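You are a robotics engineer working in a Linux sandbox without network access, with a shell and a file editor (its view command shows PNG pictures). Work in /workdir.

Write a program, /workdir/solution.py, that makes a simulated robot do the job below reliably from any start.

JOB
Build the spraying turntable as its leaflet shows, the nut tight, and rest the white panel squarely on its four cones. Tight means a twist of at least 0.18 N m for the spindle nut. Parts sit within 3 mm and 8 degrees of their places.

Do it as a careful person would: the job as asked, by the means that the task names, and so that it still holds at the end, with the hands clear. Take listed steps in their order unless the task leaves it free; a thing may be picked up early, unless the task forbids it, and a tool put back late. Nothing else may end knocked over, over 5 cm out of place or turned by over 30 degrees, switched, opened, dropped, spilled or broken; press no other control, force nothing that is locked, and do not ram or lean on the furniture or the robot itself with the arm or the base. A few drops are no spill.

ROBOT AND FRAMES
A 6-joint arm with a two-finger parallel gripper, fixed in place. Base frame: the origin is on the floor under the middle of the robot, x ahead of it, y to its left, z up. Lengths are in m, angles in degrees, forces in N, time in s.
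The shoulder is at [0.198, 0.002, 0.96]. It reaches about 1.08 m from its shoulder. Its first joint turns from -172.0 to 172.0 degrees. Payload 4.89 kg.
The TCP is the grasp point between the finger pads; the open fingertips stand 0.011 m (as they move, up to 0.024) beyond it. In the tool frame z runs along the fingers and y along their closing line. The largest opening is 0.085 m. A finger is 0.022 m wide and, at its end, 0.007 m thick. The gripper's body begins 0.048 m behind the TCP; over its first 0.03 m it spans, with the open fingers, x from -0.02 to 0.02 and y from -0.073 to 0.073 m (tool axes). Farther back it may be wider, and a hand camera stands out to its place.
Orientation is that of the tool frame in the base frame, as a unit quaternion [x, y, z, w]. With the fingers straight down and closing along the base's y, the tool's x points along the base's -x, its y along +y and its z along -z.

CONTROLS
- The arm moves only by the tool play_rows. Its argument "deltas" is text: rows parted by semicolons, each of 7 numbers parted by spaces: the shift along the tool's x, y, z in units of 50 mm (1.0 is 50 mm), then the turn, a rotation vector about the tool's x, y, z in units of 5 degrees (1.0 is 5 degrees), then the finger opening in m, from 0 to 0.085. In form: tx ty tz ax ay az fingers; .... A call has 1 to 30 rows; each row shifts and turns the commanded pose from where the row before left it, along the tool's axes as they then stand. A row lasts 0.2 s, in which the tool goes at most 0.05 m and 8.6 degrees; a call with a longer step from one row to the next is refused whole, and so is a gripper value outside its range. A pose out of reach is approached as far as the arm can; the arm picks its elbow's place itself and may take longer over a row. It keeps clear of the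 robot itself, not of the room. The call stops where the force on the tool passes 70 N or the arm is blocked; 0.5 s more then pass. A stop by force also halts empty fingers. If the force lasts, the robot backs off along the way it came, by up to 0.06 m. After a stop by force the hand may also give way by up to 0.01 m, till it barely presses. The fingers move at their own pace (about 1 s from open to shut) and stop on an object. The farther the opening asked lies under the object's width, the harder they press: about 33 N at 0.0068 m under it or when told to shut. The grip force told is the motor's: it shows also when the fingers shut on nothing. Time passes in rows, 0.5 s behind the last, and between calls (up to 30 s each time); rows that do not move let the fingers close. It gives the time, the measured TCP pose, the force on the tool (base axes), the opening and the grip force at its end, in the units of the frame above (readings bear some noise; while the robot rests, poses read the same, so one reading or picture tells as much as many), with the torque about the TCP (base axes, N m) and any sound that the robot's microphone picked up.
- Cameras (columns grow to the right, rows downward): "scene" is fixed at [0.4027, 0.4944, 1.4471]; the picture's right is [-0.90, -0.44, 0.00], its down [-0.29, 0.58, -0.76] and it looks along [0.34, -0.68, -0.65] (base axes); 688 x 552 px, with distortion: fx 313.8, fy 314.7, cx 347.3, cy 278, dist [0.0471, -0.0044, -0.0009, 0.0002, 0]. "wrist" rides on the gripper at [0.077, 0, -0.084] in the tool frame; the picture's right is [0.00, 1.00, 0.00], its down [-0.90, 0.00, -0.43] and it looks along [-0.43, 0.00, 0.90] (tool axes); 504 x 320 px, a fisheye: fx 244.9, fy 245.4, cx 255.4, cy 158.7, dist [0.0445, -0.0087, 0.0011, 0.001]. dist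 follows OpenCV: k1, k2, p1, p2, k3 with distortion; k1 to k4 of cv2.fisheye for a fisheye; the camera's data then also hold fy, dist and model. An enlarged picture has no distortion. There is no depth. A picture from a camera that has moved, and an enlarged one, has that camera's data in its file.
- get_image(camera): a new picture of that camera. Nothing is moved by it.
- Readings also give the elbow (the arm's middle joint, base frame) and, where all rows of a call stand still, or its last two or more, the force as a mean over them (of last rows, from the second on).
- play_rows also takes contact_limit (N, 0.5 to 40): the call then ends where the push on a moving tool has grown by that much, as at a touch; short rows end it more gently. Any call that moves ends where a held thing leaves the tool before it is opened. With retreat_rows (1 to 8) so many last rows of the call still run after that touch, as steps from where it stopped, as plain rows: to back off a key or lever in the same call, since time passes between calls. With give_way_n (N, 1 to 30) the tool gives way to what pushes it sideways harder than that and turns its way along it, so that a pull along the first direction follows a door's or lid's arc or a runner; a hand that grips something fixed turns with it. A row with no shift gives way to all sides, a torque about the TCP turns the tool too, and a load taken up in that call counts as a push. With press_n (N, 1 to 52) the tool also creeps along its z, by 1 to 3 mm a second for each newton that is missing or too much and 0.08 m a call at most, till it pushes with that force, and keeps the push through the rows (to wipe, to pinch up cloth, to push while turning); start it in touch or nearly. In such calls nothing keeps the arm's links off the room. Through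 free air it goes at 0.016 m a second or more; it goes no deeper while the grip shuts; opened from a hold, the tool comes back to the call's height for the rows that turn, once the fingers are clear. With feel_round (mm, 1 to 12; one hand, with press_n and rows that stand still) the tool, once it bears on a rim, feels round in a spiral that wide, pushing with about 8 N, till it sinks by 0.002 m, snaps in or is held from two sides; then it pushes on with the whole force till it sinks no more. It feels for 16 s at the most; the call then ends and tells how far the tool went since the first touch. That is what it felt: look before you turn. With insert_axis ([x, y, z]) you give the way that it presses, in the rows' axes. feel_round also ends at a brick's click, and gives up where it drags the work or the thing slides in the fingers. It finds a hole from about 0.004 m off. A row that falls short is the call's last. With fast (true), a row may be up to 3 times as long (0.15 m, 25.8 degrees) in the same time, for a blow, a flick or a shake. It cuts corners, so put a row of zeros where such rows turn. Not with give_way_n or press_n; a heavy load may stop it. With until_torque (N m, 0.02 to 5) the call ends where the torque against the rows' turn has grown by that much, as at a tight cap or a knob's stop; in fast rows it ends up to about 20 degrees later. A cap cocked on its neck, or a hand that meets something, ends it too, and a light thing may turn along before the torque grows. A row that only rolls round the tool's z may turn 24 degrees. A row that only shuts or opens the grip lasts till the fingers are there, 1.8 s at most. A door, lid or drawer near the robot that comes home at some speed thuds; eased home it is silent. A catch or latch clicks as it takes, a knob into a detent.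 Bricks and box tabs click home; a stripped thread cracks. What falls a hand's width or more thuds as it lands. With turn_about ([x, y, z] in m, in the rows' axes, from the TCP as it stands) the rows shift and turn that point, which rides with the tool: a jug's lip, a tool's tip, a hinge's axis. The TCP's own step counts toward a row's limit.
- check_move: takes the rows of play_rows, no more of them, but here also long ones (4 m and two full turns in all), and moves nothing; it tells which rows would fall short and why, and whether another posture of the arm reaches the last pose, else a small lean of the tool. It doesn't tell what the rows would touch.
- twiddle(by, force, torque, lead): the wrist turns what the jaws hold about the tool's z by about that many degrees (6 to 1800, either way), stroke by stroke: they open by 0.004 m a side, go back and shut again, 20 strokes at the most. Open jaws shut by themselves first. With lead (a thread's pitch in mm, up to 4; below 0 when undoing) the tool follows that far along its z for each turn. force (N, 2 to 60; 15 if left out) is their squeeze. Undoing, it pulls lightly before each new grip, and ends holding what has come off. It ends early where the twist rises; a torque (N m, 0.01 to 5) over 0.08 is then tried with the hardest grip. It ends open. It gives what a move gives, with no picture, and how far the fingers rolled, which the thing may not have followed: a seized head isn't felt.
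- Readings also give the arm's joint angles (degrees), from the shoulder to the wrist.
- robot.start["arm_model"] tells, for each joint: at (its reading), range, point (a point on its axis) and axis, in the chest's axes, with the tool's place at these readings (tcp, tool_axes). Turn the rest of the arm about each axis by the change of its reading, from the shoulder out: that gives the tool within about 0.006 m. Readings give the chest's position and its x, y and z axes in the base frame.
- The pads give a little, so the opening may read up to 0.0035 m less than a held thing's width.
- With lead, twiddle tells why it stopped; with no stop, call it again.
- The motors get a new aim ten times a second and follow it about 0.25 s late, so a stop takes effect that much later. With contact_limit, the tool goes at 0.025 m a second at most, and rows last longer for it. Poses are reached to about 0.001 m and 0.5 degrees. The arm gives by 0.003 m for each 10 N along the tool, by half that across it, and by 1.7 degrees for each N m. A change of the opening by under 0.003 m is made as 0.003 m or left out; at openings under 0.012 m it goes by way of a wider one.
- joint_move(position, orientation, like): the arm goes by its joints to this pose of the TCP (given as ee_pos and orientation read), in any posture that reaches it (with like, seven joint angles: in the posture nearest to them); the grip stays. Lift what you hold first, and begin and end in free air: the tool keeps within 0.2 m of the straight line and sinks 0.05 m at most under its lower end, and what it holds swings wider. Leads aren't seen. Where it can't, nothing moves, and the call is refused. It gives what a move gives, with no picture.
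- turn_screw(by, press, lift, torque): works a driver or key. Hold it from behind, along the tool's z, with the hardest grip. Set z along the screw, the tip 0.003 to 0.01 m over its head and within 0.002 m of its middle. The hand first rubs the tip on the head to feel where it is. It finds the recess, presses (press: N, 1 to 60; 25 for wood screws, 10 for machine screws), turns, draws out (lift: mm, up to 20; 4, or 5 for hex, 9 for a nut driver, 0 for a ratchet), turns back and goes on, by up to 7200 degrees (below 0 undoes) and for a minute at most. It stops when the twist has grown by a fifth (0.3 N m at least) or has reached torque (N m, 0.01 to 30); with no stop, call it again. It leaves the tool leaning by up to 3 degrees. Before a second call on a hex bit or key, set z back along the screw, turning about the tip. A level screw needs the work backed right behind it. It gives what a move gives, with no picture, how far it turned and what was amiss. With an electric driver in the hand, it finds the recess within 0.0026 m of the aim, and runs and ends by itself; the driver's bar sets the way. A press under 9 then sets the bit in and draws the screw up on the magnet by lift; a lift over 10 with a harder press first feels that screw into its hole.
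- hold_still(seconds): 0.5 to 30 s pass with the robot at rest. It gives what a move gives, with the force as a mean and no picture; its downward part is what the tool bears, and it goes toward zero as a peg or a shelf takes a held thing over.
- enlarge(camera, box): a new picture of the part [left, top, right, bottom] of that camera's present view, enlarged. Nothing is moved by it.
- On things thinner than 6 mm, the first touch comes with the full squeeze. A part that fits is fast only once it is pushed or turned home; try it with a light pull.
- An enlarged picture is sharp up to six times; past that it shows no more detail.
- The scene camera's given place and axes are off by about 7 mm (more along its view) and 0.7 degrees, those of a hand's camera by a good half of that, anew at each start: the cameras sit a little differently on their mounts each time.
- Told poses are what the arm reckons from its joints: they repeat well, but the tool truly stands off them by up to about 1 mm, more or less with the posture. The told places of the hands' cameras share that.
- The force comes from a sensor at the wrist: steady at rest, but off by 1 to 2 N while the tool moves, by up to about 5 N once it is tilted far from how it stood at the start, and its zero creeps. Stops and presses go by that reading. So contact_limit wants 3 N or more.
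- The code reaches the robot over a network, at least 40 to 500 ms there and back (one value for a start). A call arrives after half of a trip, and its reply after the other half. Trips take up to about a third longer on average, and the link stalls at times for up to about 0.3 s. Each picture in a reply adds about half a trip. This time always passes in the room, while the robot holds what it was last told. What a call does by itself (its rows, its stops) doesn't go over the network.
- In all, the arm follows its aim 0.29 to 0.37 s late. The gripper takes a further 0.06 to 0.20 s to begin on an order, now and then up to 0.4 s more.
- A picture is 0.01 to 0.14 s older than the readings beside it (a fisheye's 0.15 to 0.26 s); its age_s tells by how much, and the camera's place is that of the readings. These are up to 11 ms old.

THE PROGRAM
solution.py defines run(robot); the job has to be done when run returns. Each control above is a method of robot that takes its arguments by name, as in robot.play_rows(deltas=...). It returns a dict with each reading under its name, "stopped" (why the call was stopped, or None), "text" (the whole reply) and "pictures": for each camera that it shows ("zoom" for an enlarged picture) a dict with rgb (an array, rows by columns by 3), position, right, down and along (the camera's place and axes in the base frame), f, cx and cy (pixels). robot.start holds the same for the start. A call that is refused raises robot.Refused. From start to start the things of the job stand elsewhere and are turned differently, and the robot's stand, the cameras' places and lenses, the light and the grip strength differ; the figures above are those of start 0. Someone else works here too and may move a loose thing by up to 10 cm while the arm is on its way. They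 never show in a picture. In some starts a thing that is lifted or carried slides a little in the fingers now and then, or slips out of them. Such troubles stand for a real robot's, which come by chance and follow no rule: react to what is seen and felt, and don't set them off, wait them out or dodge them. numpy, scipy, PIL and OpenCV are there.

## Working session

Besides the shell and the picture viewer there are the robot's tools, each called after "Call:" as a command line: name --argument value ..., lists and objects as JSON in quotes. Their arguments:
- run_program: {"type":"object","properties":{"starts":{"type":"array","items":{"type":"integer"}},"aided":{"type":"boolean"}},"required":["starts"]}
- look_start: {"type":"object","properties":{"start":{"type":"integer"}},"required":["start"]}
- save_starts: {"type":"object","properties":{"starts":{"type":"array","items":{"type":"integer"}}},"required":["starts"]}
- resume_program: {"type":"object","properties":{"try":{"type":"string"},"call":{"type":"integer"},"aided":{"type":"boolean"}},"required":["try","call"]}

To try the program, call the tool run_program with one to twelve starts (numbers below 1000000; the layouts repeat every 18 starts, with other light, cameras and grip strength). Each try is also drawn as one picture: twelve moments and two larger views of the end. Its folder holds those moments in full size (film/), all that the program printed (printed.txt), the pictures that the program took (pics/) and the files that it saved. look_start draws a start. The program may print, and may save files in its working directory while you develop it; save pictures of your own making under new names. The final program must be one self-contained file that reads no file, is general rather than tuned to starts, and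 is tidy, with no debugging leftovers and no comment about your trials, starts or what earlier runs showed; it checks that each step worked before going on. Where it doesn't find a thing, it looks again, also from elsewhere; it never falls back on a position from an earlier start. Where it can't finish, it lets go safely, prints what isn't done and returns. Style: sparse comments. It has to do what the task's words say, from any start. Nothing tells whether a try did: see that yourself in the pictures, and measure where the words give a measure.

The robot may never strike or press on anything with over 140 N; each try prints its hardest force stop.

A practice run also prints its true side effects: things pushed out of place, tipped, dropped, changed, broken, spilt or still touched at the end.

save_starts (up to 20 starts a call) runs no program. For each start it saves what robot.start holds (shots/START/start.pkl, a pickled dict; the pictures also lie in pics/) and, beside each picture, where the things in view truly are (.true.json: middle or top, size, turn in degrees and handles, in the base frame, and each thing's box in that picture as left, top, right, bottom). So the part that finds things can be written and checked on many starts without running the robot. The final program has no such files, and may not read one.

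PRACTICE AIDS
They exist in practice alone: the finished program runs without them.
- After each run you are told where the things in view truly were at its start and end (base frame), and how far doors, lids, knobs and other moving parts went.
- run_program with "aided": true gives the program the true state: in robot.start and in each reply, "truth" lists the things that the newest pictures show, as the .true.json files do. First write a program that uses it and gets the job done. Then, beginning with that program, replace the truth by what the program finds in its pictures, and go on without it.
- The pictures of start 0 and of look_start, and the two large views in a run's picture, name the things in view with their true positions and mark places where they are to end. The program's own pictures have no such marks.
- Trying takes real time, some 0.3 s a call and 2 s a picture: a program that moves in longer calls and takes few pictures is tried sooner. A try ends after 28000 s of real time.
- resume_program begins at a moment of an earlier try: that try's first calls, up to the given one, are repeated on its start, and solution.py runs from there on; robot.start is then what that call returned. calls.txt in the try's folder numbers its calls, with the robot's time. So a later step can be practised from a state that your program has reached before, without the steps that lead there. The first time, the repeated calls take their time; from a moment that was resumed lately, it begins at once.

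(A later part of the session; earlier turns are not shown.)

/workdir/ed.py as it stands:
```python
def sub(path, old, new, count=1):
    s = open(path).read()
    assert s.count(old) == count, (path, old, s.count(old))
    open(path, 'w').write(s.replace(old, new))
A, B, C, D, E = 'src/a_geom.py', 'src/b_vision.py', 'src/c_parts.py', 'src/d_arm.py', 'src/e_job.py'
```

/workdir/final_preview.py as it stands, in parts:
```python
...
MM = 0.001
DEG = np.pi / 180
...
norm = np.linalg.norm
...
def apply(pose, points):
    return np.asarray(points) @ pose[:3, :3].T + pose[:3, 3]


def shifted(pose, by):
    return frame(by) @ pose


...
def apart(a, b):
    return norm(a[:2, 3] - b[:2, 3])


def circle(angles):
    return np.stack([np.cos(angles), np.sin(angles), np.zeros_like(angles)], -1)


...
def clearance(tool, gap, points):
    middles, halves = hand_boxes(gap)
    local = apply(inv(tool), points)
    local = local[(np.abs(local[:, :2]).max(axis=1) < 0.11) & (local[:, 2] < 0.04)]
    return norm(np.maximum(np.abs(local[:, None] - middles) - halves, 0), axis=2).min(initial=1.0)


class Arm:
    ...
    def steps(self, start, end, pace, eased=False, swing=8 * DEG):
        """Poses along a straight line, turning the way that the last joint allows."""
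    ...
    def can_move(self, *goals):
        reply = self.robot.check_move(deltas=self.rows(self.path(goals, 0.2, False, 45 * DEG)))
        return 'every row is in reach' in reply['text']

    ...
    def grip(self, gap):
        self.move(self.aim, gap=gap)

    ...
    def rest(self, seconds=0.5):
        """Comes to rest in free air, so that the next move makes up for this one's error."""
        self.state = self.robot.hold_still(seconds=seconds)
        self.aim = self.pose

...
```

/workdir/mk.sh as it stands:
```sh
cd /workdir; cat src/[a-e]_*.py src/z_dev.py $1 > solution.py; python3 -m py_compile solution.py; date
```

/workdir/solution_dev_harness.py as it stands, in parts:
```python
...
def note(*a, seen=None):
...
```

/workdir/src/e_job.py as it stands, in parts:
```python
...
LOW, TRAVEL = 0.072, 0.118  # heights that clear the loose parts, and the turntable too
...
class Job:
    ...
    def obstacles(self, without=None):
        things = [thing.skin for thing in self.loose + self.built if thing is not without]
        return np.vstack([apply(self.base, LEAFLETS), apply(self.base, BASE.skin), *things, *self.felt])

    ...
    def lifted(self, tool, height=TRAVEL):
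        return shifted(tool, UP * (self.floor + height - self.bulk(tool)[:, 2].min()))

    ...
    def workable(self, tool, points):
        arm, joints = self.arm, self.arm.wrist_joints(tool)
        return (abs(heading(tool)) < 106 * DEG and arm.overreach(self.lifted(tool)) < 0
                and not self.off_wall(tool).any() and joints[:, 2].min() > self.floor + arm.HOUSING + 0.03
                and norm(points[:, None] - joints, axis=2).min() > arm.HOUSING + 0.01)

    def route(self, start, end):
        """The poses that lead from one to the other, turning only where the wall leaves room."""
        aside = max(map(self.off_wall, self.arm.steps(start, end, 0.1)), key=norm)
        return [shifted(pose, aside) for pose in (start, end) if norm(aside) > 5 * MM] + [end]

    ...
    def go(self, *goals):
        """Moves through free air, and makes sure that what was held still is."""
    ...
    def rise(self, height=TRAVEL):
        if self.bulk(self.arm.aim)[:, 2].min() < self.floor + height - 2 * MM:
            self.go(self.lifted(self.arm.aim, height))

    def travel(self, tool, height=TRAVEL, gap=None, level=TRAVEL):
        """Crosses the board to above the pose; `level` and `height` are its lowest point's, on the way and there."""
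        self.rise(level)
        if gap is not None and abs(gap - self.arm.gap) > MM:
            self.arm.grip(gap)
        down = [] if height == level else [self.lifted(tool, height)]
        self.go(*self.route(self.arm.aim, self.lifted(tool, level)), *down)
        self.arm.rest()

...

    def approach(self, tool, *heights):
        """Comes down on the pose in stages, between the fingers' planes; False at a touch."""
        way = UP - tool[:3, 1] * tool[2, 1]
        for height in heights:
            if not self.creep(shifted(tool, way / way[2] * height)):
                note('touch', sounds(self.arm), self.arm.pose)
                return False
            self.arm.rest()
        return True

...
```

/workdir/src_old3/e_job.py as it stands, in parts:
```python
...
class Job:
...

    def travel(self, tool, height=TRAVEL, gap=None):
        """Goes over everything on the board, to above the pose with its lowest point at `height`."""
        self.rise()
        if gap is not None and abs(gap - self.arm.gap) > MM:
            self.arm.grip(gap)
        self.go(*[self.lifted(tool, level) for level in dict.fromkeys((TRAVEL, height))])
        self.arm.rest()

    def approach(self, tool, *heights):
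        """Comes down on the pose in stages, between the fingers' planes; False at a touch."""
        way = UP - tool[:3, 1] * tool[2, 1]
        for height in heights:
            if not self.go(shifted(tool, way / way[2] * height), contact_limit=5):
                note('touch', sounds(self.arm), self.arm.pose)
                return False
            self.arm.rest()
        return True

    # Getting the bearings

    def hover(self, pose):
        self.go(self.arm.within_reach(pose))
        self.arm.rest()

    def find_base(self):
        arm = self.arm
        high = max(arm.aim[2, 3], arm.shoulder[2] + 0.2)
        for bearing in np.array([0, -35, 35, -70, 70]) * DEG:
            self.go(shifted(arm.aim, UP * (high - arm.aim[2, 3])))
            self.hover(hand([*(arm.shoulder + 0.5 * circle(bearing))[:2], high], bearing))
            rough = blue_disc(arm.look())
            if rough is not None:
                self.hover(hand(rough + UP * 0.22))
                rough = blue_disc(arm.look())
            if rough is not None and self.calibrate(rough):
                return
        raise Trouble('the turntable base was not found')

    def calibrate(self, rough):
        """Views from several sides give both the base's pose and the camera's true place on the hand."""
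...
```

Call:
run_program --starts '[31,1,2,4,5,8]'

```text
start 31: the program ran to its end; ended at 876 s after 548 calls; force stops 0; side effects: none; picture: runs/023_start31/film.png
truly, at the start (base frame, m): ball caster middle [0.549, -0.412, 0.761], turned 127.0 degrees; ball caster middle [0.641, -0.596, 0.761], turned 177.0 degrees; ball caster middle [0.483, -0.281, 0.761], turned 48.0 degrees; ball caster middle [0.477, -0.487, 0.761], turned -64.0 degrees; ball caster middle [0.506, -0.605, 0.761], turned -128.0 degrees; nylon bush middle [0.455, -0.136, 0.775], turned -121.0 degrees; platter middle [0.627, 0.043, 0.761], turned -108.0 degrees; retaining collar middle [0.675, -0.116, 0.753], turned -45.0 degrees; painting cone middle [0.531, -0.499, 0.774], turned -18.0 degrees; painting cone middle [0.699, -0.362, 0.774], turned -89.0 degrees; painting cone middle [0.66, -0.362, 0.774], turned -125.0 degrees; painting cone middle [0.611, -0.44, 0.774], turned -21.0 degrees; primed panel middle [0.707, -0.477, 0.756], turned -87.0 degrees; spindle nut middle [0.449, 0.064, 0.756], turned 6.0 degrees
truly, at the end (base frame, m): ball caster middle [0.673, -0.247, 0.777], turned 86.0 degrees; ball caster middle [0.631, -0.189, 0.777], turned -164.0 degrees; ball caster middle [0.563, -0.211, 0.777], turned 57.0 degrees; ball caster middle [0.563, -0.282, 0.777], turned 35.0 degrees; ball caster middle [0.63, -0.304, 0.777], turned -148.0 degrees; nylon bush middle [0.455, -0.136, 0.775], turned -121.0 degrees; platter middle [0.627, 0.043, 0.761], turned -108.0 degrees; retaining collar middle [0.675, -0.116, 0.753], turned -45.0 degrees; painting cone middle [0.531, -0.499, 0.774], turned -18.0 degrees; painting cone middle [0.699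, -0.362, 0.774], turned -89.0 degrees; painting cone middle [0.66, -0.362, 0.774], turned -125.0 degrees; painting cone middle [0.611, -0.44, 0.774], turned -21.0 degrees; primed panel middle [0.707, -0.477, 0.756], turned -87.0 degrees; spindle nut middle [0.449, 0.064, 0.756], turned 6.0 degrees; turntable base middle [0.612, -0.247, 0.795], turned -90.0 degrees; turntable parts board middle [0.602, -0.247, 0.744], turned -90.0 degrees
Looking again: the caster slipped out.
Looking again: the caster slipped out.
Looking again: the caster was missed.
Looking again: the caster slipped out.
Looking again: the caster slipped out.
Not done: 1 x bush, 1 x platter, 1 x collar, 1 x nut, 4 x cone, 1 x panel, tightening the nut.
cpu 346 built 5

start 1: the program ran to its end; ended at 1812 s after 750 calls; force stops 0; side effects: tt ball0 on the floor; picture: runs/023_start1/film.png
truly, at the start (base frame, m): ball caster middle [0.506, -0.084, 0.761], turned -117.0 degrees; ball caster middle [0.741, -0.388, 0.761], turned -2.0 degrees; ball caster middle [0.636, -0.28, 0.761], turned -90.0 degrees; ball caster middle [0.669, -0.031, 0.761], turned -33.0 degrees; ball caster middle [0.694, -0.296, 0.761], turned -64.0 degrees; nylon bush middle [0.537, -0.017, 0.775], turned -90.0 degrees; platter middle [0.608, 0.144, 0.761], turned 141.0 degrees; retaining collar middle [0.591, -0.276, 0.753], turned -176.0 degrees; painting cone middle [0.553, -0.478, 0.774], turned 145.0 degrees; painting cone middle [0.636, -0.365, 0.774], turned 29.0 degrees; painting cone middle [0.532, -0.183, 0.774], turned 142.0 degrees; painting cone middle [0.493, -0.373, 0.774], turned -88.0 degrees; primed panel middle [0.754, -0.5, 0.756], turned 111.0 degrees; spindle nut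 middle [0.733, -0.028, 0.756], turned -111.0 degrees
truly, at the end (base frame, m): ball caster middle [0.68, -0.09, 0.777], turned 78.0 degrees; ball caster middle [0.722, -0.147, 0.777], turned -90.0 degrees; ball caster middle [0.614, -0.182, 0.777], turned -94.0 degrees; ball caster middle [0.68, -0.204, 0.777], turned -61.0 degrees; nylon bush middle [0.537, -0.017, 0.775], turned -90.0 degrees; platter middle [0.608, 0.144, 0.761], turned 141.0 degrees; retaining collar middle [0.591, -0.276, 0.753], turned -176.0 degrees; painting cone middle [0.553, -0.478, 0.774], turned 145.0 degrees; painting cone middle [0.636, -0.365, 0.774], turned 29.0 degrees; painting cone middle [0.532, -0.183, 0.774], turned 142.0 degrees; painting cone middle [0.493, -0.373, 0.774], turned -88.0 degrees; primed panel middle [0.754, -0.5, 0.756], turned 111.0 degrees; spindle nut middle [0.733, -0.028, 0.756], turned -111.0 degrees; turntable leaflet middle [0.937, -0.107, 0.873], turned -90.0 degrees; turntable base middle [0.662, -0.147, 0.795], turned -90.0 degrees; turntable parts board middle [0.652, -0.147, 0.744], turned -90.0 degrees
Looking again: the caster slipped out.
Looking again: the caster slipped out.
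Looking again: the caster is no longer there.
Looking again: the caster slipped out.
Stopped: the caster was not found.
Not done: 1 x caster, 1 x bush, 1 x platter, 1 x collar, 1 x nut, 4 x cone, 1 x panel, tightening the nut.
cpu 728 built 4

start 2: the program ran to its end; ended at 464 s after 338 calls; force stops 0; side effects: none; picture: runs/023_start2/film.png
truly, at the start (base frame, m): ball caster middle [0.491, -0.262, 0.761], turned 69.0 degrees; ball caster middle [0.609, -0.578, 0.761], turned -23.0 degrees; ball caster middle [0.457, -0.579, 0.761], turned -166.0 degrees; ball caster middle [0.583, -0.49, 0.761], turned 14.0 degrees; ball caster middle [0.561, -0.396, 0.761], turned 73.0 degrees; nylon bush middle [0.473, -0.338, 0.775], turned 150.0 degrees; platter middle [0.664, -0.017, 0.761], turned -95.0 degrees; retaining collar middle [0.483, -0.126, 0.753], turned 179.0 degrees; painting cone middle [0.497, -0.204, 0.774], turned -38.0 degrees; painting cone middle [0.498, -0.462, 0.774], turned 13.0 degrees; painting cone middle [0.55, -0.566, 0.774], turned 143.0 degrees; painting cone middle [0.438, -0.522, 0.774], turned -41.0 degrees; primed panel middle [0.707, -0.477, 0.756], turned -87.0 degrees; spindle nut middle [0.466, 0.107, 0.756], turned 119.0 degrees
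truly, at the end (base frame, m): ball caster middle [0.564, -0.211, 0.777], turned 52.0 degrees; ball caster middle [0.63, -0.189, 0.777], turned -2.0 degrees; ball caster middle [0.564, -0.282, 0.777], turned -156.0 degrees; ball caster middle [0.631, -0.304, 0.777], turned -7.0 degrees; ball caster middle [0.673, -0.247, 0.777], turned 93.0 degrees; nylon bush middle [0.473, -0.338, 0.775], turned 150.0 degrees; platter middle [0.664, -0.017, 0.761], turned -95.0 degrees; retaining collar middle [0.483, -0.126, 0.753], turned 179.0 degrees; painting cone middle [0.497, -0.204, 0.774], turned -38.0 degrees; painting cone middle [0.498, -0.462, 0.774], turned 13.0 degrees; painting cone middle [0.55, -0.566, 0.774], turned 143.0 degrees; painting cone middle [0.438, -0.522, 0.774], turned -41.0 degrees; primed panel middle [0.707, -0.477, 0.756], turned -87.0 degrees; spindle nut middle [0.466, 0.107, 0.756], turned 119.0 degrees; turntable base middle [0.612, -0.247, 0.795], turned -90.0 degrees; turntable parts board middle [0.602, -0.247, 0.744], turned -90.0 degrees
Looking again: the caster slipped out.
Looking again: the caster slipped out.
Looking again: the caster slipped out.
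Not done: 1 x bush, 1 x platter, 1 x collar, 1 x nut, 4 x cone, 1 x panel, tightening the nut.
cpu 72 built 5

start 4: the program ran to its end; ended at 720 s after 419 calls; force stops 0; side effects: none; picture: runs/023_start4/film.png
truly, at the start (base frame, m): ball caster middle [0.641, -0.365, 0.761], turned 123.0 degrees; ball caster middle [0.718, -0.335, 0.761], turned -59.0 degrees; ball caster middle [0.599, -0.234, 0.761], turned 58.0 degrees; ball caster middle [0.628, 0.018, 0.761], turned 45.0 degrees; ball caster middle [0.597, -0.191, 0.761], turned -113.0 degrees; nylon bush middle [0.54, 0.044, 0.775], turned 58.0 degrees; platter middle [0.696, 0.201, 0.761], turned -107.0 degrees; retaining collar middle [0.542, -0.027, 0.753], turned 175.0 degrees; painting cone middle [0.587, -0.084, 0.774], turned -10.0 degrees; painting cone middle [0.715, -0.453, 0.774], turned -3.0 degrees; painting cone middle [0.699, -0.214, 0.774], turned 63.0 degrees; painting cone middle [0.717, -0.262, 0.774], turned -52.0 degrees; primed panel middle [0.807, -0.327, 0.756], turned -87.0 degrees; spindle nut middle [0.543, -0.104, 0.756], turned 97.0 degrees; turntable base middle [0.712, -0.097, 0.795], turned -90.0 degrees; turntable parts board middle [0.702, -0.097, 0.744], turned -90.0 degrees
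truly, at the end (base frame, m): ball caster middle [0.731, -0.04, 0.777], turned 143.0 degrees; ball caster middle [0.772, -0.097, 0.777], turned -59.0 degrees; ball caster middle [0.664, -0.061, 0.777], turned 74.0 degrees; ball caster middle [0.73, -0.154, 0.777], turned 25.0 degrees; ball caster middle [0.664, -0.132, 0.777], turned 60.0 degrees; nylon bush middle [0.54, 0.044, 0.775], turned 58.0 degrees; platter middle [0.696, 0.201, 0.761], turned -107.0 degrees; retaining collar middle [0.542, -0.027, 0.753], turned 175.0 degrees; painting cone middle [0.587, -0.084, 0.774], turned -10.0 degrees; painting cone middle [0.715, -0.453, 0.774], turned -3.0 degrees; painting cone middle [0.699, -0.214, 0.774], turned 63.0 degrees; painting cone middle [0.717, -0.262, 0.774], turned -52.0 degrees; primed panel middle [0.807, -0.327, 0.756], turned -87.0 degrees; spindle nut middle [0.543, -0.104, 0.756], turned 97.0 degrees; turntable base middle [0.712, -0.097, 0.795], turned -90.0 degrees; turntable parts board middle [0.702, -0.097, 0.744], turned -90.0 degrees
Looking again: the caster slipped out.
Looking again: the caster slipped out.
Looking again: the caster slipped out.
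Not done: 1 x bush, 1 x platter, 1 x collar, 1 x nut, 4 x cone, 1 x panel, tightening the nut.
cpu 170 built 5

start 5: the program ran to its end; ended at 787 s after 525 calls; force stops 0; side effects: none; picture: runs/023_start5/film.png
truly, at the start (base frame, m): ball caster middle [0.603, -0.052, 0.761], turned 140.0 degrees; ball caster middle [0.604, -0.37, 0.761], turned -17.0 degrees; ball caster middle [0.65, -0.019, 0.761], turned -56.0 degrees; ball caster middle [0.717, -0.345, 0.761], turned 31.0 degrees; ball caster middle [0.647, -0.115, 0.761], turned -31.0 degrees; nylon bush middle [0.615, 0.314, 0.775], turned 171.0 degrees; platter middle [0.792, 0.203, 0.761], turned -90.0 degrees; retaining collar middle [0.62, 0.183, 0.753], turned 68.0 degrees; painting cone middle [0.68, -0.251, 0.774], turned -82.0 degrees; painting cone middle [0.668, -0.168, 0.774], turned -99.0 degrees; painting cone middle [0.687, -0.298, 0.774], turned -177.0 degrees; painting cone middle [0.783, -0.349, 0.774], turned -80.0 degrees; primed panel middle [0.857, -0.277, 0.756], turned -87.0 degrees; spindle nut middle [0.668, 0.074, 0.756], turned -122.0 degrees
truly, at the end (base frame, m): ball caster middle [0.822, -0.047, 0.777], turned 139.0 degrees; ball caster middle [0.714, -0.012, 0.777], turned 13.0 degrees; ball caster middle [0.781, 0.01, 0.777], turned -36.0 degrees; ball caster middle [0.78, -0.104, 0.777], turned 31.0 degrees; ball caster middle [0.714, -0.082, 0.777], turned -123.0 degrees; nylon bush middle [0.615, 0.314, 0.775], turned 171.0 degrees; platter middle [0.792, 0.203, 0.761], turned -90.0 degrees; retaining collar middle [0.62, 0.183, 0.753], turned 68.0 degrees; painting cone middle [0.68, -0.251, 0.774], turned -82.0 degrees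; painting cone middle [0.668, -0.168, 0.774], turned -99.0 degrees; painting cone middle [0.687, -0.298, 0.774], turned -177.0 degrees; painting cone middle [0.783, -0.349, 0.774], turned -80.0 degrees; primed panel middle [0.857, -0.277, 0.756], turned -87.0 degrees; spindle nut middle [0.668, 0.074, 0.756], turned -122.0 degrees; turntable base middle [0.762, -0.047, 0.795], turned -90.0 degrees; turntable parts board middle [0.752, -0.047, 0.744], turned -90.0 degrees
Looking again: the caster slipped out.
Looking again: the caster slipped out.
Looking again: the caster slipped out.
Looking again: the caster was missed.
Not done: 1 x bush, 1 x platter, 1 x collar, 1 x nut, 4 x cone, 1 x panel, tightening the nut.
cpu 356 built 5

start 8: the program ran to its end; ended at 570 s after 442 calls; force stops 0; side effects: none; picture: runs/023_start8/film.png
truly, at the start (base frame, m): ball caster middle [0.578, -0.333, 0.761], turned 12.0 degrees; ball caster middle [0.742, -0.601, 0.761], turned -3.0 degrees; ball caster middle [0.629, -0.428, 0.761], turned 98.0 degrees; ball caster middle [0.639, -0.603, 0.761], turned 81.0 degrees; ball caster middle [0.808, -0.611, 0.761], turned -10.0 degrees; nylon bush middle [0.585, -0.168, 0.775], turned -26.0 degrees; platter middle [0.604, 0.097, 0.761], turned -171.0 degrees; retaining collar middle [0.778, -0.133, 0.753], turned -5.0 degrees; painting cone middle [0.587, -0.249, 0.774], turned -27.0 degrees; painting cone middle [0.68, -0.542, 0.774], turned -54.0 degrees; painting cone middle [0.675, -0.415, 0.774], turned -15.0 degrees; painting cone middle [0.71, -0.366, 0.774], turned 30.0 degrees; primed panel middle [0.807, -0.477, 0.756], turned -87.0 degrees; spindle nut middle [0.619, -0.095, 0.756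], turned 168.0 degrees
truly, at the end (base frame, m): ball caster middle [0.73, -0.303, 0.777], turned 59.0 degrees; ball caster middle [0.73, -0.19, 0.777], turned 16.0 degrees; ball caster middle [0.772, -0.247, 0.777], turned 99.0 degrees; ball caster middle [0.664, -0.282, 0.777], turned 81.0 degrees; ball caster middle [0.663, -0.211, 0.777], turned 6.0 degrees; nylon bush middle [0.585, -0.168, 0.775], turned -26.0 degrees; platter middle [0.604, 0.097, 0.761], turned -171.0 degrees; retaining collar middle [0.778, -0.133, 0.753], turned -5.0 degrees; painting cone middle [0.587, -0.249, 0.774], turned -27.0 degrees; painting cone middle [0.68, -0.542, 0.774], turned -54.0 degrees; painting cone middle [0.675, -0.415, 0.774], turned -15.0 degrees; painting cone middle [0.71, -0.366, 0.774], turned 30.0 degrees; primed panel middle [0.807, -0.477, 0.756], turned -87.0 degrees; spindle nut middle [0.619, -0.095, 0.756], turned 168.0 degrees; turntable base middle [0.712, -0.247, 0.795], turned -90.0 degrees; turntable parts board middle [0.702, -0.247, 0.744], turned -90.0 degrees
Looking again: the caster slipped out.
Looking again: the caster slipped out.
Looking again: the caster slipped out.
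Not done: 1 x bush, 1 x platter, 1 x collar, 1 x nut, 4 x cone, 1 x panel, tightening the nut.
cpu 159 built 5
```

```bash
cd /workdir && for s in 31 5; do echo "== $s"; grep -B14 -A22 "was missed" runs/023_start$s/notes.txt | grep -v " check \|^    \(cone\|bush\|platter\|panel\|collar\|nut\)" | cut -c1-190; done; echo == 1; grep "DROP\|LOST\|STOPPED" runs/023_start1/notes.txt | cut -c1-200
```

```text
== 31
 178.3 measure caster [568.6 -385.3 748.8 | 0.0 0.0 0.0] 0.7959 (0.11 0.45 -0.00) #7 v60
 182.3 measure caster [568.7 -385.6 748.7 | 0.0 0.0 0.0] 0.8281 (0.11 -0.24 -0.11) #8 v61
 191.4 gripped 0.0111 0.1 [0.1, 0.7, 0.3] [568.4 -385.9 780.7 | 0.2 179.7 0.0] (-0.33 -0.35 0.02) 0.022 0.036 [0.0 0.0 32.0 | 0.0 180.0 0.0] 
 191.4 hold [-3.3 -3.3 32.0 | -0.2 -179.7 0.0] (3.12 -3.61 0.01) 0.2779 #9 v62
 192.8 SETBACK the caster was missed 
 215.3 survey 
    caster [640.5 -595.5 748.9 | 0.0 0.0 0.0] 0.80 
    caster [505.5 -604.6 749.1 | 0.0 0.0 0.0] 0.80 
    caster [486.9 -280.8 749.1 | 0.0 0.0 0.0] 0.73 
    caster [538.8 -343.2 749.0 | 0.0 0.0 0.0] 0.71 
    caster [476.6 -486.8 749.1 | 0.0 0.0 0.0] 0.66 
 226.6 measure caster [538.9 -342.9 748.9 | 0.0 0.0 0.0] 0.7129 (0.08 0.29 -0.04) #10 v78
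 229.8 measure caster [538.8 -342.7 748.8 | 0.0 0.0 0.0] 0.8504 (-0.10 0.18 -0.14) #11 v79
 239.1 gripped 0.0219 29 [0.0, 0.5, 0.3] [537.9 -342.2 780.2 | 23.6 -178.4 0.4] (-0.88 0.54 -0.58) 0.022 0.036 [0.0 0.0 32.0 | -23.5 178.5 0.0] 
 239.1 hold [-0.7 0.5 31.4 | 23.6 -178.4 0.4] (-0.28 1.10 -0.02) 0.7768 #12 v80
 244.4 held  [0.3 -0.6 -0.4 | -0.1 0.1 0.0] 0.7768 0.7417 0.0219 #13 v81
== 5
 649.3 measure caster [715.6 -344.3 748.1 | 0.0 0.0 0.0] 0.8218 (0.07 -0.17 -0.10) #45 v117
 658.1 gripped 0.0219 27.1 [-0.3, 0.7, 1.3] [716.5 -344.1 780.4 | 23.2 178.4 0.0] (0.93 0.21 0.29) 0.022 0.036 [0.0 0.0 32.0 | 23.5 178.5 -0.0] 
 658.1 hold [0.8 0.0 32.3 | -23.2 -178.4 0.0] (0.25 0.44 -0.04) 0.7999 #46 v118
 663.2 held  [0.3 0.4 -0.1 | 0.0 0.1 -0.0] 0.7999 0.823 0.0219 #47 v119
 667.7 near (0.11 -0.40 10.60) [-0.5, 1.0, 1.0] 
 669.2 down (-0.04 0.08 -0.50) [0.3, -0.3, 0.6] 
 672.4 sits caster (-0.38 -0.01 -0.16) 0.3821 0.8632 #48 v120
 679.1 measure caster [602.6 -369.2 748.1 | 0.0 0.0 0.0] 0.8907 (-0.18 -0.15 -0.05) #49 v121
 682.0 measure caster [602.5 -369.4 748.0 | 0.0 0.0 0.0] 0.934 (-0.08 -0.21 -0.04) #50 v122
 690.7 gripped 0.0108 0.1 [-0.1, 0.6, 1.0] [602.8 -369.8 779.8 | 0.5 179.8 0.5] (0.27 -0.39 -0.22) 0.022 0.036 [0.0 0.0 32.0 | 0.0 180.0 0.0] 
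 690.7 hold [1.4 3.8 31.8 | -0.5 -179.8 -0.5] (-1.01 3.59 0.00) 0.2528 #51 v123
 692.3 SETBACK the caster was missed 
 712.7 survey 
    caster [691.2 -360.1 748.3 | 0.0 0.0 0.0] 0.86 
    caster [690.4 330.0 748.3 | 0.0 0.0 0.0] 0.83 
 724.7 measure caster [691.0 -360.0 748.2 | 0.0 0.0 0.0] 0.7908 (-0.22 0.11 -0.08) #52 v139
 727.6 measure caster [690.9 -360.3 748.1 | 0.0 0.0 0.0] 0.8308 (-0.09 -0.28 -0.10) #53 v140
 736.6 gripped 0.0216 25.2 [-0.7, 0.6, 0.8] [690.9 -360.1 779.4 | 46.6 173.7 0.2] (0.04 0.20 -0.73) 0.022 0.036 [0.0 0.0 32.0 | 46.6 173.9 -0.0] 
 736.6 hold [-0.1 -0.2 31.3 | -46.6 -173.7 -0.2] (0.11 0.02 -0.04) 0.8137 #54 v141
 742.5 held  [0.6 0.4 -0.1 | 0.1 -0.0 -0.0] 0.8137 0.8001 0.0216 #55 v142
 746.9 near (0.23 -0.13 11.43) [-0.8, 0.7, 0.1] 
 748.3 down (0.06 -0.15 0.43) [-0.7, 0.9, 1.3] 
 751.3 sits caster (0.07 -0.15 -0.40) 0.3989 0.8751 #56 v143
== 1
  92.8 DROP caster 0 3 0.1323 
  97.4 STOPPED [] 0.0103 
  99.1 LOST [] [668.1 -31.3 852.9 | -89.4 156.1 0.4] 
 191.1 DROP caster 2 5 0.07575 
 196.0 STOPPED [] 0.0103 
 197.8 LOST [] [680.7 -204.4 828.7 | 31.1 177.2 -0.5] 
 295.1 DROP caster 4 11 0.06426 
 300.1 STOPPED [] 0.0103 
 301.8 LOST [] [672.4 -198.5 898.5 | 21.4 178.4 0.0] 
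```

```bash
cd /workdir && cat > e4.py <<'EOF'
from ed import *
s = open(E).read()
a = s.index("    def travel(self, tool, height=TRAVEL, gap=None, level=TRAVEL):")
b = s.index("    def approach(self, tool, *heights):")
new = '''    def travel(self, tool, height=TRAVEL, gap=None):
        """Crosses the board to above the pose, with the lowest point of hand and part ending at that height."""
        self.rise()
        if gap is not None and abs(gap - self.arm.gap) > MM:
            self.arm.grip(gap)
        down = [] if height == TRAVEL else [self.lifted(tool, height)]
        self.go(*self.route(self.arm.aim, self.lifted(tool)), *down)
        self.arm.rest()

    def low_way(self, tool):
        """Poses that lead to above the pose at the low height, round whatever is taller, or None."""
        arm, held, points = self.arm, self.held, self.obstacles()
        tall = points[points[:, 2] > self.floor + LOW - 0.015]
        size = norm(held.skin - held.middle, axis=1).max()

        def room(pose):
            return min(clearance(pose, arm.opening, tall), norm(tall - apply(pose, held.middle), axis=1).min() - size)

        start, end = self.lifted(arm.aim, LOW), self.lifted(tool, LOW)
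        bends = [shifted(end, 0.08 * side) for side in circle(np.arange(12) * 30 * DEG)]
        for via in [end, *sorted(bends, key=lambda bend: apart(bend, start))]:
            way = [start, *self.route(start, via), end]
            if (all(room(pose) > 0.015 for a, b in zip(way, way[1:]) for pose in arm.steps(a, b, 0.01))
                    and self.workable(via, points) and arm.can_move(*way)):
                return way[1:]
        return None

    def carry(self, tool, height):
        """Travels with the held part, low if there is a way, so that it cannot fall far."""
        way = height <= LOW and self.low_way(tool)
        if not way:
            self.travel(tool, height)
            return
        note('low', len(way), apart(way[-2], way[-1]))
        self.rise(LOW)
        self.go(*way, self.lifted(tool, height))
        self.arm.rest()

'''
open(E, 'w').write(s[:a] + new + s[b:])
EOF
python3 e4.py && grep -n "level=" src/e_job.py; sed "s/__ARGS__/('bush','platter','collar','nut','cone','panel'), 0.6, 1, None/" x_drop2.tpl > x_drop.py && sh mk.sh x_drop.py && python3 fin.py final_preview.py
```

```text
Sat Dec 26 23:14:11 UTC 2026
unused def run
1496 lines
```

Call:
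run_program --starts '[0,6,7,11,12,14]'

```text
start 0: the program ran to its end; ended at 1454 s after 880 calls; force stops 0; side effects: none; picture: runs/024_start0/film.png
truly, at the start (base frame, m): ball caster middle [0.678, -0.603, 0.761], turned -155.0 degrees; ball caster middle [0.538, -0.557, 0.761], turned -156.0 degrees; ball caster middle [0.66, -0.433, 0.761], turned -143.0 degrees; ball caster middle [0.494, -0.147, 0.761], turned -152.0 degrees; ball caster middle [0.556, -0.462, 0.761], turned 147.0 degrees; nylon bush middle [0.489, -0.04, 0.775], turned 94.0 degrees; platter middle [0.67, 0.076, 0.761], turned 135.0 degrees; retaining collar middle [0.532, -0.251, 0.753], turned 106.0 degrees; painting cone middle [0.591, -0.381, 0.774], turned 127.0 degrees; painting cone middle [0.523, -0.353, 0.774], turned 54.0 degrees; painting cone middle [0.492, -0.455, 0.774], turned 2.0 degrees; painting cone middle [0.697, -0.372, 0.774], turned -48.0 degrees; primed panel middle [0.753, -0.531, 0.756], turned 101.0 degrees; spindle nut middle [0.549, -0.122, 0.756], turned 179.0 degrees
truly, at the end (base frame, m): platter middle [0.662, -0.247, 0.802], turned 91.0 degrees; painting cone middle [0.68, -0.186, 0.824], turned 129.0 degrees; painting cone middle [0.643, -0.307, 0.824], turned 32.0 degrees; painting cone middle [0.64, -0.187, 0.824], turned -154.0 degrees; primed panel middle [0.662, -0.247, 0.856], turned 91.0 degrees; turntable base middle [0.662, -0.247, 0.795], turned -90.0 degrees; turntable parts board middle [0.652, -0.247, 0.744], turned -90.0 degrees; turntable leaflet middle [0.929, -0.24, 0.873], turned -90.0 degrees
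Looking again: the platter slipped out.
Looking again: the collar slipped out.
Looking again: the nut slipped out.
Looking again: the nut slipped out.
Looking again: the cone slipped out.
Looking again: the panel slipped out.
The turntable is built.
cpu 230 built 14

start 6: the program ran to its end; ended at 1197 s after 821 calls; force stops 0; side effects: none; picture: runs/024_start6/film.png
truly, at the start (base frame, m): ball caster middle [0.567, -0.319, 0.761], turned -15.0 degrees; ball caster middle [0.744, -0.478, 0.761], turned -12.0 degrees; ball caster middle [0.679, -0.506, 0.761], turned 7.0 degrees; ball caster middle [0.585, -0.502, 0.761], turned 114.0 degrees; ball caster middle [0.634, -0.507, 0.761], turned -69.0 degrees; nylon bush middle [0.567, -0.048, 0.775], turned 61.0 degrees; platter middle [0.752, 0.013, 0.761], turned -170.0 degrees; retaining collar middle [0.553, -0.154, 0.753], turned -158.0 degrees; painting cone middle [0.794, -0.543, 0.774], turned -93.0 degrees; painting cone middle [0.658, -0.346, 0.774], turned 60.0 degrees; painting cone middle [0.552, -0.557, 0.774], turned 68.0 degrees; painting cone middle [0.729, -0.419, 0.774], turned -172.0 degrees; primed panel middle [0.807, -0.427, 0.756], turned -87.0 degrees; spindle nut middle [0.567, 0.131, 0.756], turned -36.0 degrees
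truly, at the end (base frame, m): platter middle [0.713, -0.196, 0.802], turned -88.0 degrees; painting cone middle [0.691, -0.137, 0.824], turned -61.0 degrees; painting cone middle [0.694, -0.256, 0.824], turned 100.0 degrees; painting cone middle [0.73, -0.135, 0.824], turned -140.0 degrees; primed panel middle [0.712, -0.196, 0.856], turned 92.0 degrees; turntable base middle [0.712, -0.197, 0.795], turned -90.0 degrees; turntable parts board middle [0.702, -0.197, 0.744], turned -90.0 degrees; turntable leaflet middle [0.981, -0.224, 0.873], turned -91.0 degrees
Looking again: the bush slipped out.
Looking again: the collar slipped out.
Looking again: the cone slipped out.
Looking again: the panel slipped out.
The turntable is built.
cpu 138 built 14

start 7: the program ran to its end; ended at 1966 s after 1132 calls; force stops 0; side effects: none; picture: runs/024_start7/film.png
truly, at the start (base frame, m): ball caster middle [0.558, -0.35, 0.761], turned 41.0 degrees; ball caster middle [0.636, -0.268, 0.761], turned -138.0 degrees; ball caster middle [0.549, -0.455, 0.761], turned -148.0 degrees; ball caster middle [0.647, -0.507, 0.761], turned 152.0 degrees; ball caster middle [0.62, -0.436, 0.761], turned -157.0 degrees; nylon bush middle [0.705, -0.018, 0.775], turned -135.0 degrees; platter middle [0.773, 0.182, 0.761], turned -83.0 degrees; retaining collar middle [0.6, -0.127, 0.753], turned 177.0 degrees; painting cone middle [0.759, -0.494, 0.774], turned 124.0 degrees; painting cone middle [0.6, -0.505, 0.774], turned -70.0 degrees; painting cone middle [0.585, -0.241, 0.774], turned 41.0 degrees; painting cone middle [0.652, -0.345, 0.774], turned 98.0 degrees; primed panel middle [0.807, -0.377, 0.756], turned -87.0 degrees; spindle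 nut middle [0.55, 0.178, 0.756], turned 50.0 degrees
truly, at the end (base frame, m): platter middle [0.712, -0.148, 0.802], turned -90.0 degrees; retaining collar middle [0.712, -0.147, 0.821], turned -164.0 degrees; painting cone middle [0.692, -0.087, 0.824], turned 93.0 degrees; painting cone middle [0.692, -0.208, 0.824], turned -40.0 degrees; painting cone middle [0.732, -0.088, 0.824], turned 128.0 degrees; primed panel middle [0.742, -0.177, 0.84], turned 46.0 degrees; spindle nut middle [0.712, -0.147, 0.832], turned 29.0 degrees; turntable base middle [0.712, -0.147, 0.795], turned -90.0 degrees; turntable parts board middle [0.702, -0.147, 0.744], turned -90.0 degrees; turntable leaflet middle [0.985, -0.153, 0.873], turned -91.0 degrees
Looking again: the bush slipped out.
Looking again: the cone slipped out.
Looking again: the panel slipped out.
Looking again: the pegs were not seen.
Looking again: the pegs were not seen.
Looking again: the pegs were not seen.
Looking again: the pegs were not seen.
Looking again: the pegs were not seen.
Looking again: the pegs were not seen.
Looking again: the pegs were not seen.
Looking again: the pegs were not seen.
Looking again: the pegs were not seen.
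Looking again: the pegs were not seen.
Looking again: the pegs were not seen.
Looking again: the pegs were not seen.
Looking again: the pegs were not seen.
Looking again: the pegs were not seen.
Looking again: the pegs were not seen.
Stopped: the panel failed again and again.
Not done: 1 x panel.
cpu 168 built 13

start 11: the program ran to its end; ended at 1910 s after 1354 calls; force stops 0; side effects: none; picture: runs/024_start11/film.png
truly, at the start (base frame, m): ball caster middle [0.5, -0.26, 0.761], turned -113.0 degrees; ball caster middle [0.515, -0.085, 0.761], turned -123.0 degrees; ball caster middle [0.677, -0.4, 0.761], turned 28.0 degrees; ball caster middle [0.62, -0.302, 0.761], turned -73.0 degrees; ball caster middle [0.56, -0.421, 0.761], turned 155.0 degrees; nylon bush middle [0.537, 0.033, 0.775], turned -90.0 degrees; platter middle [0.754, 0.23, 0.761], turned -4.0 degrees; retaining collar middle [0.512, 0.087, 0.753], turned 163.0 degrees; painting cone middle [0.526, -0.208, 0.774], turned -69.0 degrees; painting cone middle [0.732, -0.432, 0.774], turned 179.0 degrees; painting cone middle [0.493, -0.139, 0.774], turned 177.0 degrees; painting cone middle [0.657, -0.355, 0.774], turned -25.0 degrees; primed panel middle [0.765, -0.297, 0.756], turned -109.0 degrees; spindle nut middle [0.537, -0.019, 0.756], turned 71.0 degrees; turntable base middle [0.662, -0.097, 0.795], turned -90.0 degrees; turntable parts board middle [0.652, -0.097, 0.744], turned -90.0 degrees
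truly, at the end (base frame, m): platter middle [0.662, -0.096, 0.802], turned -89.0 degrees; retaining collar middle [0.663, -0.097, 0.821], turned -165.0 degrees; painting cone middle [0.681, -0.036, 0.824], turned -38.0 degrees; painting cone middle [0.641, -0.037, 0.824], turned 150.0 degrees; painting cone middle [0.683, -0.156, 0.824], turned 113.0 degrees; painting cone middle [0.643, -0.156, 0.824], turned 6.0 degrees; primed panel middle [0.812, -0.169, 0.756], turned 91.0 degrees; spindle nut middle [0.662, -0.097, 0.832], turned 85.0 degrees; turntable leaflet middle [0.933, -0.106, 0.873], turned -89.0 degrees; turntable base middle [0.662, -0.097, 0.795], turned -90.0 degrees; turntable parts board middle [0.652, -0.097, 0.744], turned -90.0 degrees; tester case leaflet middle [1.146, -0.317, 0.873], turned -90.0 degrees
Looking again: the bush slipped out.
Looking again: the bush is no longer there.
Looking again: the platter slipped out.
Looking again: the collar slipped out.
Looking again: the nut slipped out.
Looking again: the cone slipped out.
Looking again: the panel slipped out.
Looking again: the panel cannot be reached.
Looking again: the panel cannot be reached.
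Looking again: the panel cannot be reached.
Looking again: the panel cannot be reached.
Looking again: the panel cannot be reached.
Looking again: the panel is no longer there.
Looking again: the panel is no longer there.
Looking again: the panel cannot be reached.
Looking again: the panel cannot be reached.
Looking again: the panel is no longer there.
Looking again: the panel cannot be reached.
Looking again: the panel cannot be reached.
Looking again: the panel is no longer there.
Looking again: the panel is no longer there.
Looking again: the panel cannot be reached.
Stopped: the panel failed again and again.
Not done: 1 x panel.
cpu 418 built 13

start 12: the program ran to its end; ended at 1540 s after 954 calls; force stops 0; side effects: none; picture: runs/024_start12/film.png
truly, at the start (base frame, m): ball caster middle [0.715, -0.075, 0.761], turned -76.0 degrees; ball caster middle [0.781, -0.353, 0.761], turned -40.0 degrees; ball caster middle [0.823, -0.321, 0.761], turned -174.0 degrees; ball caster middle [0.617, -0.118, 0.761], turned -17.0 degrees; ball caster middle [0.669, -0.311, 0.761], turned 1.0 degrees; nylon bush middle [0.721, -0.317, 0.775], turned -170.0 degrees; platter middle [0.789, 0.144, 0.761], turned -19.0 degrees; retaining collar middle [0.809, -0.07, 0.753], turned 8.0 degrees; painting cone middle [0.618, -0.194, 0.774], turned 27.0 degrees; painting cone middle [0.611, -0.302, 0.774], turned 79.0 degrees; painting cone middle [0.692, -0.542, 0.774], turned -81.0 degrees; painting cone middle [0.637, -0.55, 0.774], turned -174.0 degrees; primed panel middle [0.867, -0.471, 0.756], turned 104.0 degrees; spindle nut middle [0.591, -0.052, 0.756], turned -146.0 degrees
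truly, at the end (base frame, m): platter middle [0.762, -0.197, 0.802], turned 90.0 degrees; retaining collar middle [0.762, -0.196, 0.821], turned -41.0 degrees; painting cone middle [0.742, -0.137, 0.824], turned 1.0 degrees; painting cone middle [0.782, -0.137, 0.824], turned 108.0 degrees; painting cone middle [0.782, -0.257, 0.824], turned -112.0 degrees; painting cone middle [0.742, -0.257, 0.824], turned -139.0 degrees; primed panel middle [0.763, -0.197, 0.856], turned -90.0 degrees; turntable base middle [0.762, -0.197, 0.795], turned -90.0 degrees; turntable parts board middle [0.752, -0.197, 0.744], turned -90.0 degrees; turntable leaflet middle [1.032, -0.221, 0.873], turned -89.0 degrees
Looking again: the caster is no longer there.
Looking again: the bush slipped out.
Looking again: the platter slipped out.
Looking again: the platter slipped out.
Looking again: the collar slipped out.
Looking again: the nut slipped out.
Looking again: the cone slipped out.
The turntable is built.
cpu 226 built 14

start 14: the program ran to its end; ended at 1267 s after 663 calls; force stops 0; side effects: none; picture: runs/024_start14/film.png
truly, at the start (base frame, m): ball caster middle [0.529, -0.47, 0.761], turned 62.0 degrees; ball caster middle [0.656, -0.502, 0.761], turned 33.0 degrees; ball caster middle [0.5, -0.321, 0.761], turned -148.0 degrees; ball caster middle [0.481, -0.173, 0.761], turned -61.0 degrees; ball caster middle [0.446, -0.351, 0.761], turned 121.0 degrees; nylon bush middle [0.653, 0.037, 0.775], turned -82.0 degrees; platter middle [0.663, 0.192, 0.761], turned 165.0 degrees; retaining collar middle [0.468, -0.121, 0.753], turned 37.0 degrees; painting cone middle [0.578, -0.289, 0.774], turned 28.0 degrees; painting cone middle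 [0.46, -0.237, 0.774], turned 154.0 degrees; painting cone middle [0.592, -0.338, 0.774], turned -19.0 degrees; painting cone middle [0.53, -0.411, 0.774], turned 84.0 degrees; primed panel middle [0.672, -0.336, 0.756], turned 71.0 degrees; spindle nut middle [0.517, 0.194, 0.756], turned 3.0 degrees; turntable base middle [0.612, -0.147, 0.795], turned -90.0 degrees; turntable parts board middle [0.602, -0.147, 0.744], turned -90.0 degrees
truly, at the end (base frame, m): ball caster middle [0.563, -0.182, 0.777], turned 12.0 degrees; ball caster middle [0.563, -0.112, 0.777], turned 33.0 degrees; ball caster middle [0.631, -0.204, 0.777], turned -168.0 degrees; ball caster middle [0.673, -0.147, 0.777], turned -55.0 degrees; nylon bush middle [0.612, -0.147, 0.791], turned -71.0 degrees; platter middle [0.625, -0.09, 0.814], turned 107.0 degrees; retaining collar middle [0.468, -0.121, 0.753], turned 37.0 degrees; painting cone middle [0.578, -0.289, 0.774], turned 28.0 degrees; painting cone middle [0.46, -0.237, 0.774], turned 154.0 degrees; painting cone middle [0.592, -0.338, 0.774], turned -19.0 degrees; painting cone middle [0.53, -0.411, 0.774], turned 84.0 degrees; primed panel middle [0.672, -0.336, 0.756], turned 71.0 degrees; spindle nut middle [0.517, 0.194, 0.756], turned 3.0 degrees; turntable base middle [0.612, -0.147, 0.795], turned -90.0 degrees; turntable parts board middle [0.602, -0.147, 0.744], turned -90.0 degrees
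Looking again: the caster was missed.
Looking again: the bush slipped out.
Looking again: the platter slipped out.
Stopped: the platter was not found.
Not done: 1 x platter, 1 x collar, 1 x nut, 4 x cone, 1 x panel, tightening the nut.
cpu 314 built 6
```

```bash
cd /workdir && cat > t33.py <<'EOF'
import cv2, numpy as np
ims = [cv2.imread(f'runs/024_start{s}/film.png')[600:1000, 645:1280] for s in (7, 11, 14)]
import glob
for s in (7, 11, 14):
    print(sorted(glob.glob(f'runs/024_start{s}/film/*'))[-3:])
cv2.imwrite('v.png', np.vstack([np.hstack(ims[:2]), np.hstack([ims[2], ims[2] * 0])]))
EOF
python3 t33.py; for s in 7 11 14; do echo "== $s"; k=panel; [ $s = 14 ] && k=platter; awk "/DROP $k/{p=1} p" runs/024_start$s/notes.txt | grep -v " check \|^    \(cone\|bush\|collar\|nut\)" | cut -c1-150 | head -32; done
```

```text
['runs/024_start7/film/09_1341s.png', 'runs/024_start7/film/10_1656s.png', 'runs/024_start7/film/11_1966s.png']
['runs/024_start11/film/09_1332s.png', 'runs/024_start11/film/10_1647s.png', 'runs/024_start11/film/11_1910s.png']
['runs/024_start14/film/09_884s.png', 'runs/024_start14/film/10_1094s.png', 'runs/024_start14/film/11_1267s.png']
== 7
1079.1 DROP panel 25 30 0.03724 
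1088.8 STOPPED [] 0.0451 
1090.7 LOST [] [717.8 -165.2 887.9 | -109.5 142.6 -0.4] 
1090.7 SETBACK the panel slipped out 
1116.2 survey 
    panel [526.9 -301.9 748.2 | 0.0 0.0 89.8] 0.41 
1126.0 platter -0.01481 (0.13 -0.40 0.60) 0.4845 #84 v152
1132.1 platter -0.2536 (-0.19 -0.11 0.30) 0.3937 #85 v153
1140.3 platter 0.002495 (-0.26 -0.58 0.56) 0.5177 #86 v154
1140.3 SETBACK the pegs were not seen 
1165.3 survey 
    panel [527.0 -260.1 748.2 | 0.0 0.0 90.0] 0.45 
1175.0 platter -0.06219 (0.00 -0.35 0.67) 0.4878 #87 v170
1180.9 platter -0.2165 (-0.16 -0.15 0.36) 0.3999 #88 v171
1189.1 platter 0.0008747 (-0.03 -0.59 0.44) 0.5175 #89 v172
1189.1 SETBACK the pegs were not seen 
1213.9 survey 
    panel [526.9 -261.8 748.2 | 0.0 0.0 90.1] 0.45 
1223.7 platter -0.02774 (-0.03 -0.43 0.74) 0.4715 #90 v188
1229.7 platter -0.09723 (-0.25 -0.24 0.33) 0.4275 #91 v189
1237.8 platter -0.02074 (0.03 -0.49 0.59) 0.5159 #92 v190
1237.8 SETBACK the pegs were not seen 
1262.8 survey 
1279.9 examine 
1279.9 examine 
1295.9 examine 
    panel [717.7 -182.3 858.3 | -5.8 -2.1 61.9] 0.27 
    panel [738.3 -180.6 838.6 | -17.5 7.3 49.3] 0.23 #93 v208
1295.9 examine #94 v209
1303.3 platter -0.0365 (0.01 -0.34 0.60) 0.4858 #95 v210
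1309.2 platter 0.02291 (-0.23 -0.18 0.55) 0.4192 #96 v211
1317.3 platter -0.0201 (-0.00 -0.51 0.50) 0.522 #97 v212
== 11
1326.6 DROP panel 22 30 0.0436 
1334.7 STOPPED [] 0.0456 
1336.3 LOST [] [671.9 -113.9 889.0 | 107.9 143.9 0.0] 
1336.3 SETBACK the panel slipped out 
1353.8 survey 
    panel [820.1 -167.0 748.4 | 0.0 0.0 90.8] 0.69 
1360.2 platter 0.3865 (0.07 0.40 0.57) 0.6691 #125 v268
1372.3 examine 
    panel [811.6 -167.7 749.1 | 0.0 0.0 91.3] 0.84 #126 v269
1372.3 examine #127 v270
1372.3 CROWDED 
    panel [811.6 -167.7 749.1 | 0.0 0.0 91.3] 0.69 
1372.3 SETBACK the panel cannot be reached 
1393.1 survey 
    panel [820.5 -167.1 748.4 | 0.0 0.0 91.0] 0.78 
1399.5 platter -0.03193 (-0.01 0.53 0.72) 0.6537 #128 v286
1411.5 examine 
    panel [811.7 -167.6 749.0 | 0.0 0.0 91.3] 0.85 #129 v287
1411.5 examine #130 v288
1411.5 CROWDED 
    panel [811.7 -167.6 749.0 | 0.0 0.0 91.3] 0.78 
1411.5 SETBACK the panel cannot be reached 
1432.8 survey 
    panel [811.6 -167.3 748.4 | 0.0 0.0 91.3] 0.82 
1439.2 platter -0.003042 (-0.17 0.28 0.48) 0.6711 #131 v304
1451.4 examine 
    panel [812.6 -167.7 748.6 | 8.4 9.0 90.6] 0.63 #132 v305
1451.4 examine #133 v306
1451.4 CROWDED 
    panel [812.6 -167.7 748.6 | 8.4 9.0 90.6] 0.82 
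1451.4 SETBACK the panel cannot be reached 
1470.8 survey 
== 14
 444.9 DROP platter 12 16 0.03168 
 451.3 STOPPED [] 0.0252 
 453.0 LOST [] [612.6 -146.9 901.6 | 109.3 142.7 0.0] 
 453.0 SETBACK the platter slipped out 
 475.7 survey 
    panel [675.3 -335.6 748.7 | 0.0 0.0 71.5] 0.68 
 490.4 examine 
 490.4 examine 
 508.4 examine 
 508.4 examine 
 535.8 survey 
    panel [673.8 -336.2 748.7 | 0.0 0.0 71.3] 0.80 
 550.0 examine 
 550.0 examine 
 567.8 examine 
 567.8 examine 
 584.9 examine 
 584.9 examine 
 602.1 examine 
    platter [690.2 -56.1 761.4 | 0.0 0.0 1.2] 0.21 #42 v135
 602.1 examine #43 v136
 620.0 examine 
 620.0 examine 
 637.8 examine 
 637.8 examine 
 655.8 examine 
 655.8 examine 
 673.9 examine 
 673.9 examine 
 692.0 examine 
 692.0 examine 
 710.3 examine 
```

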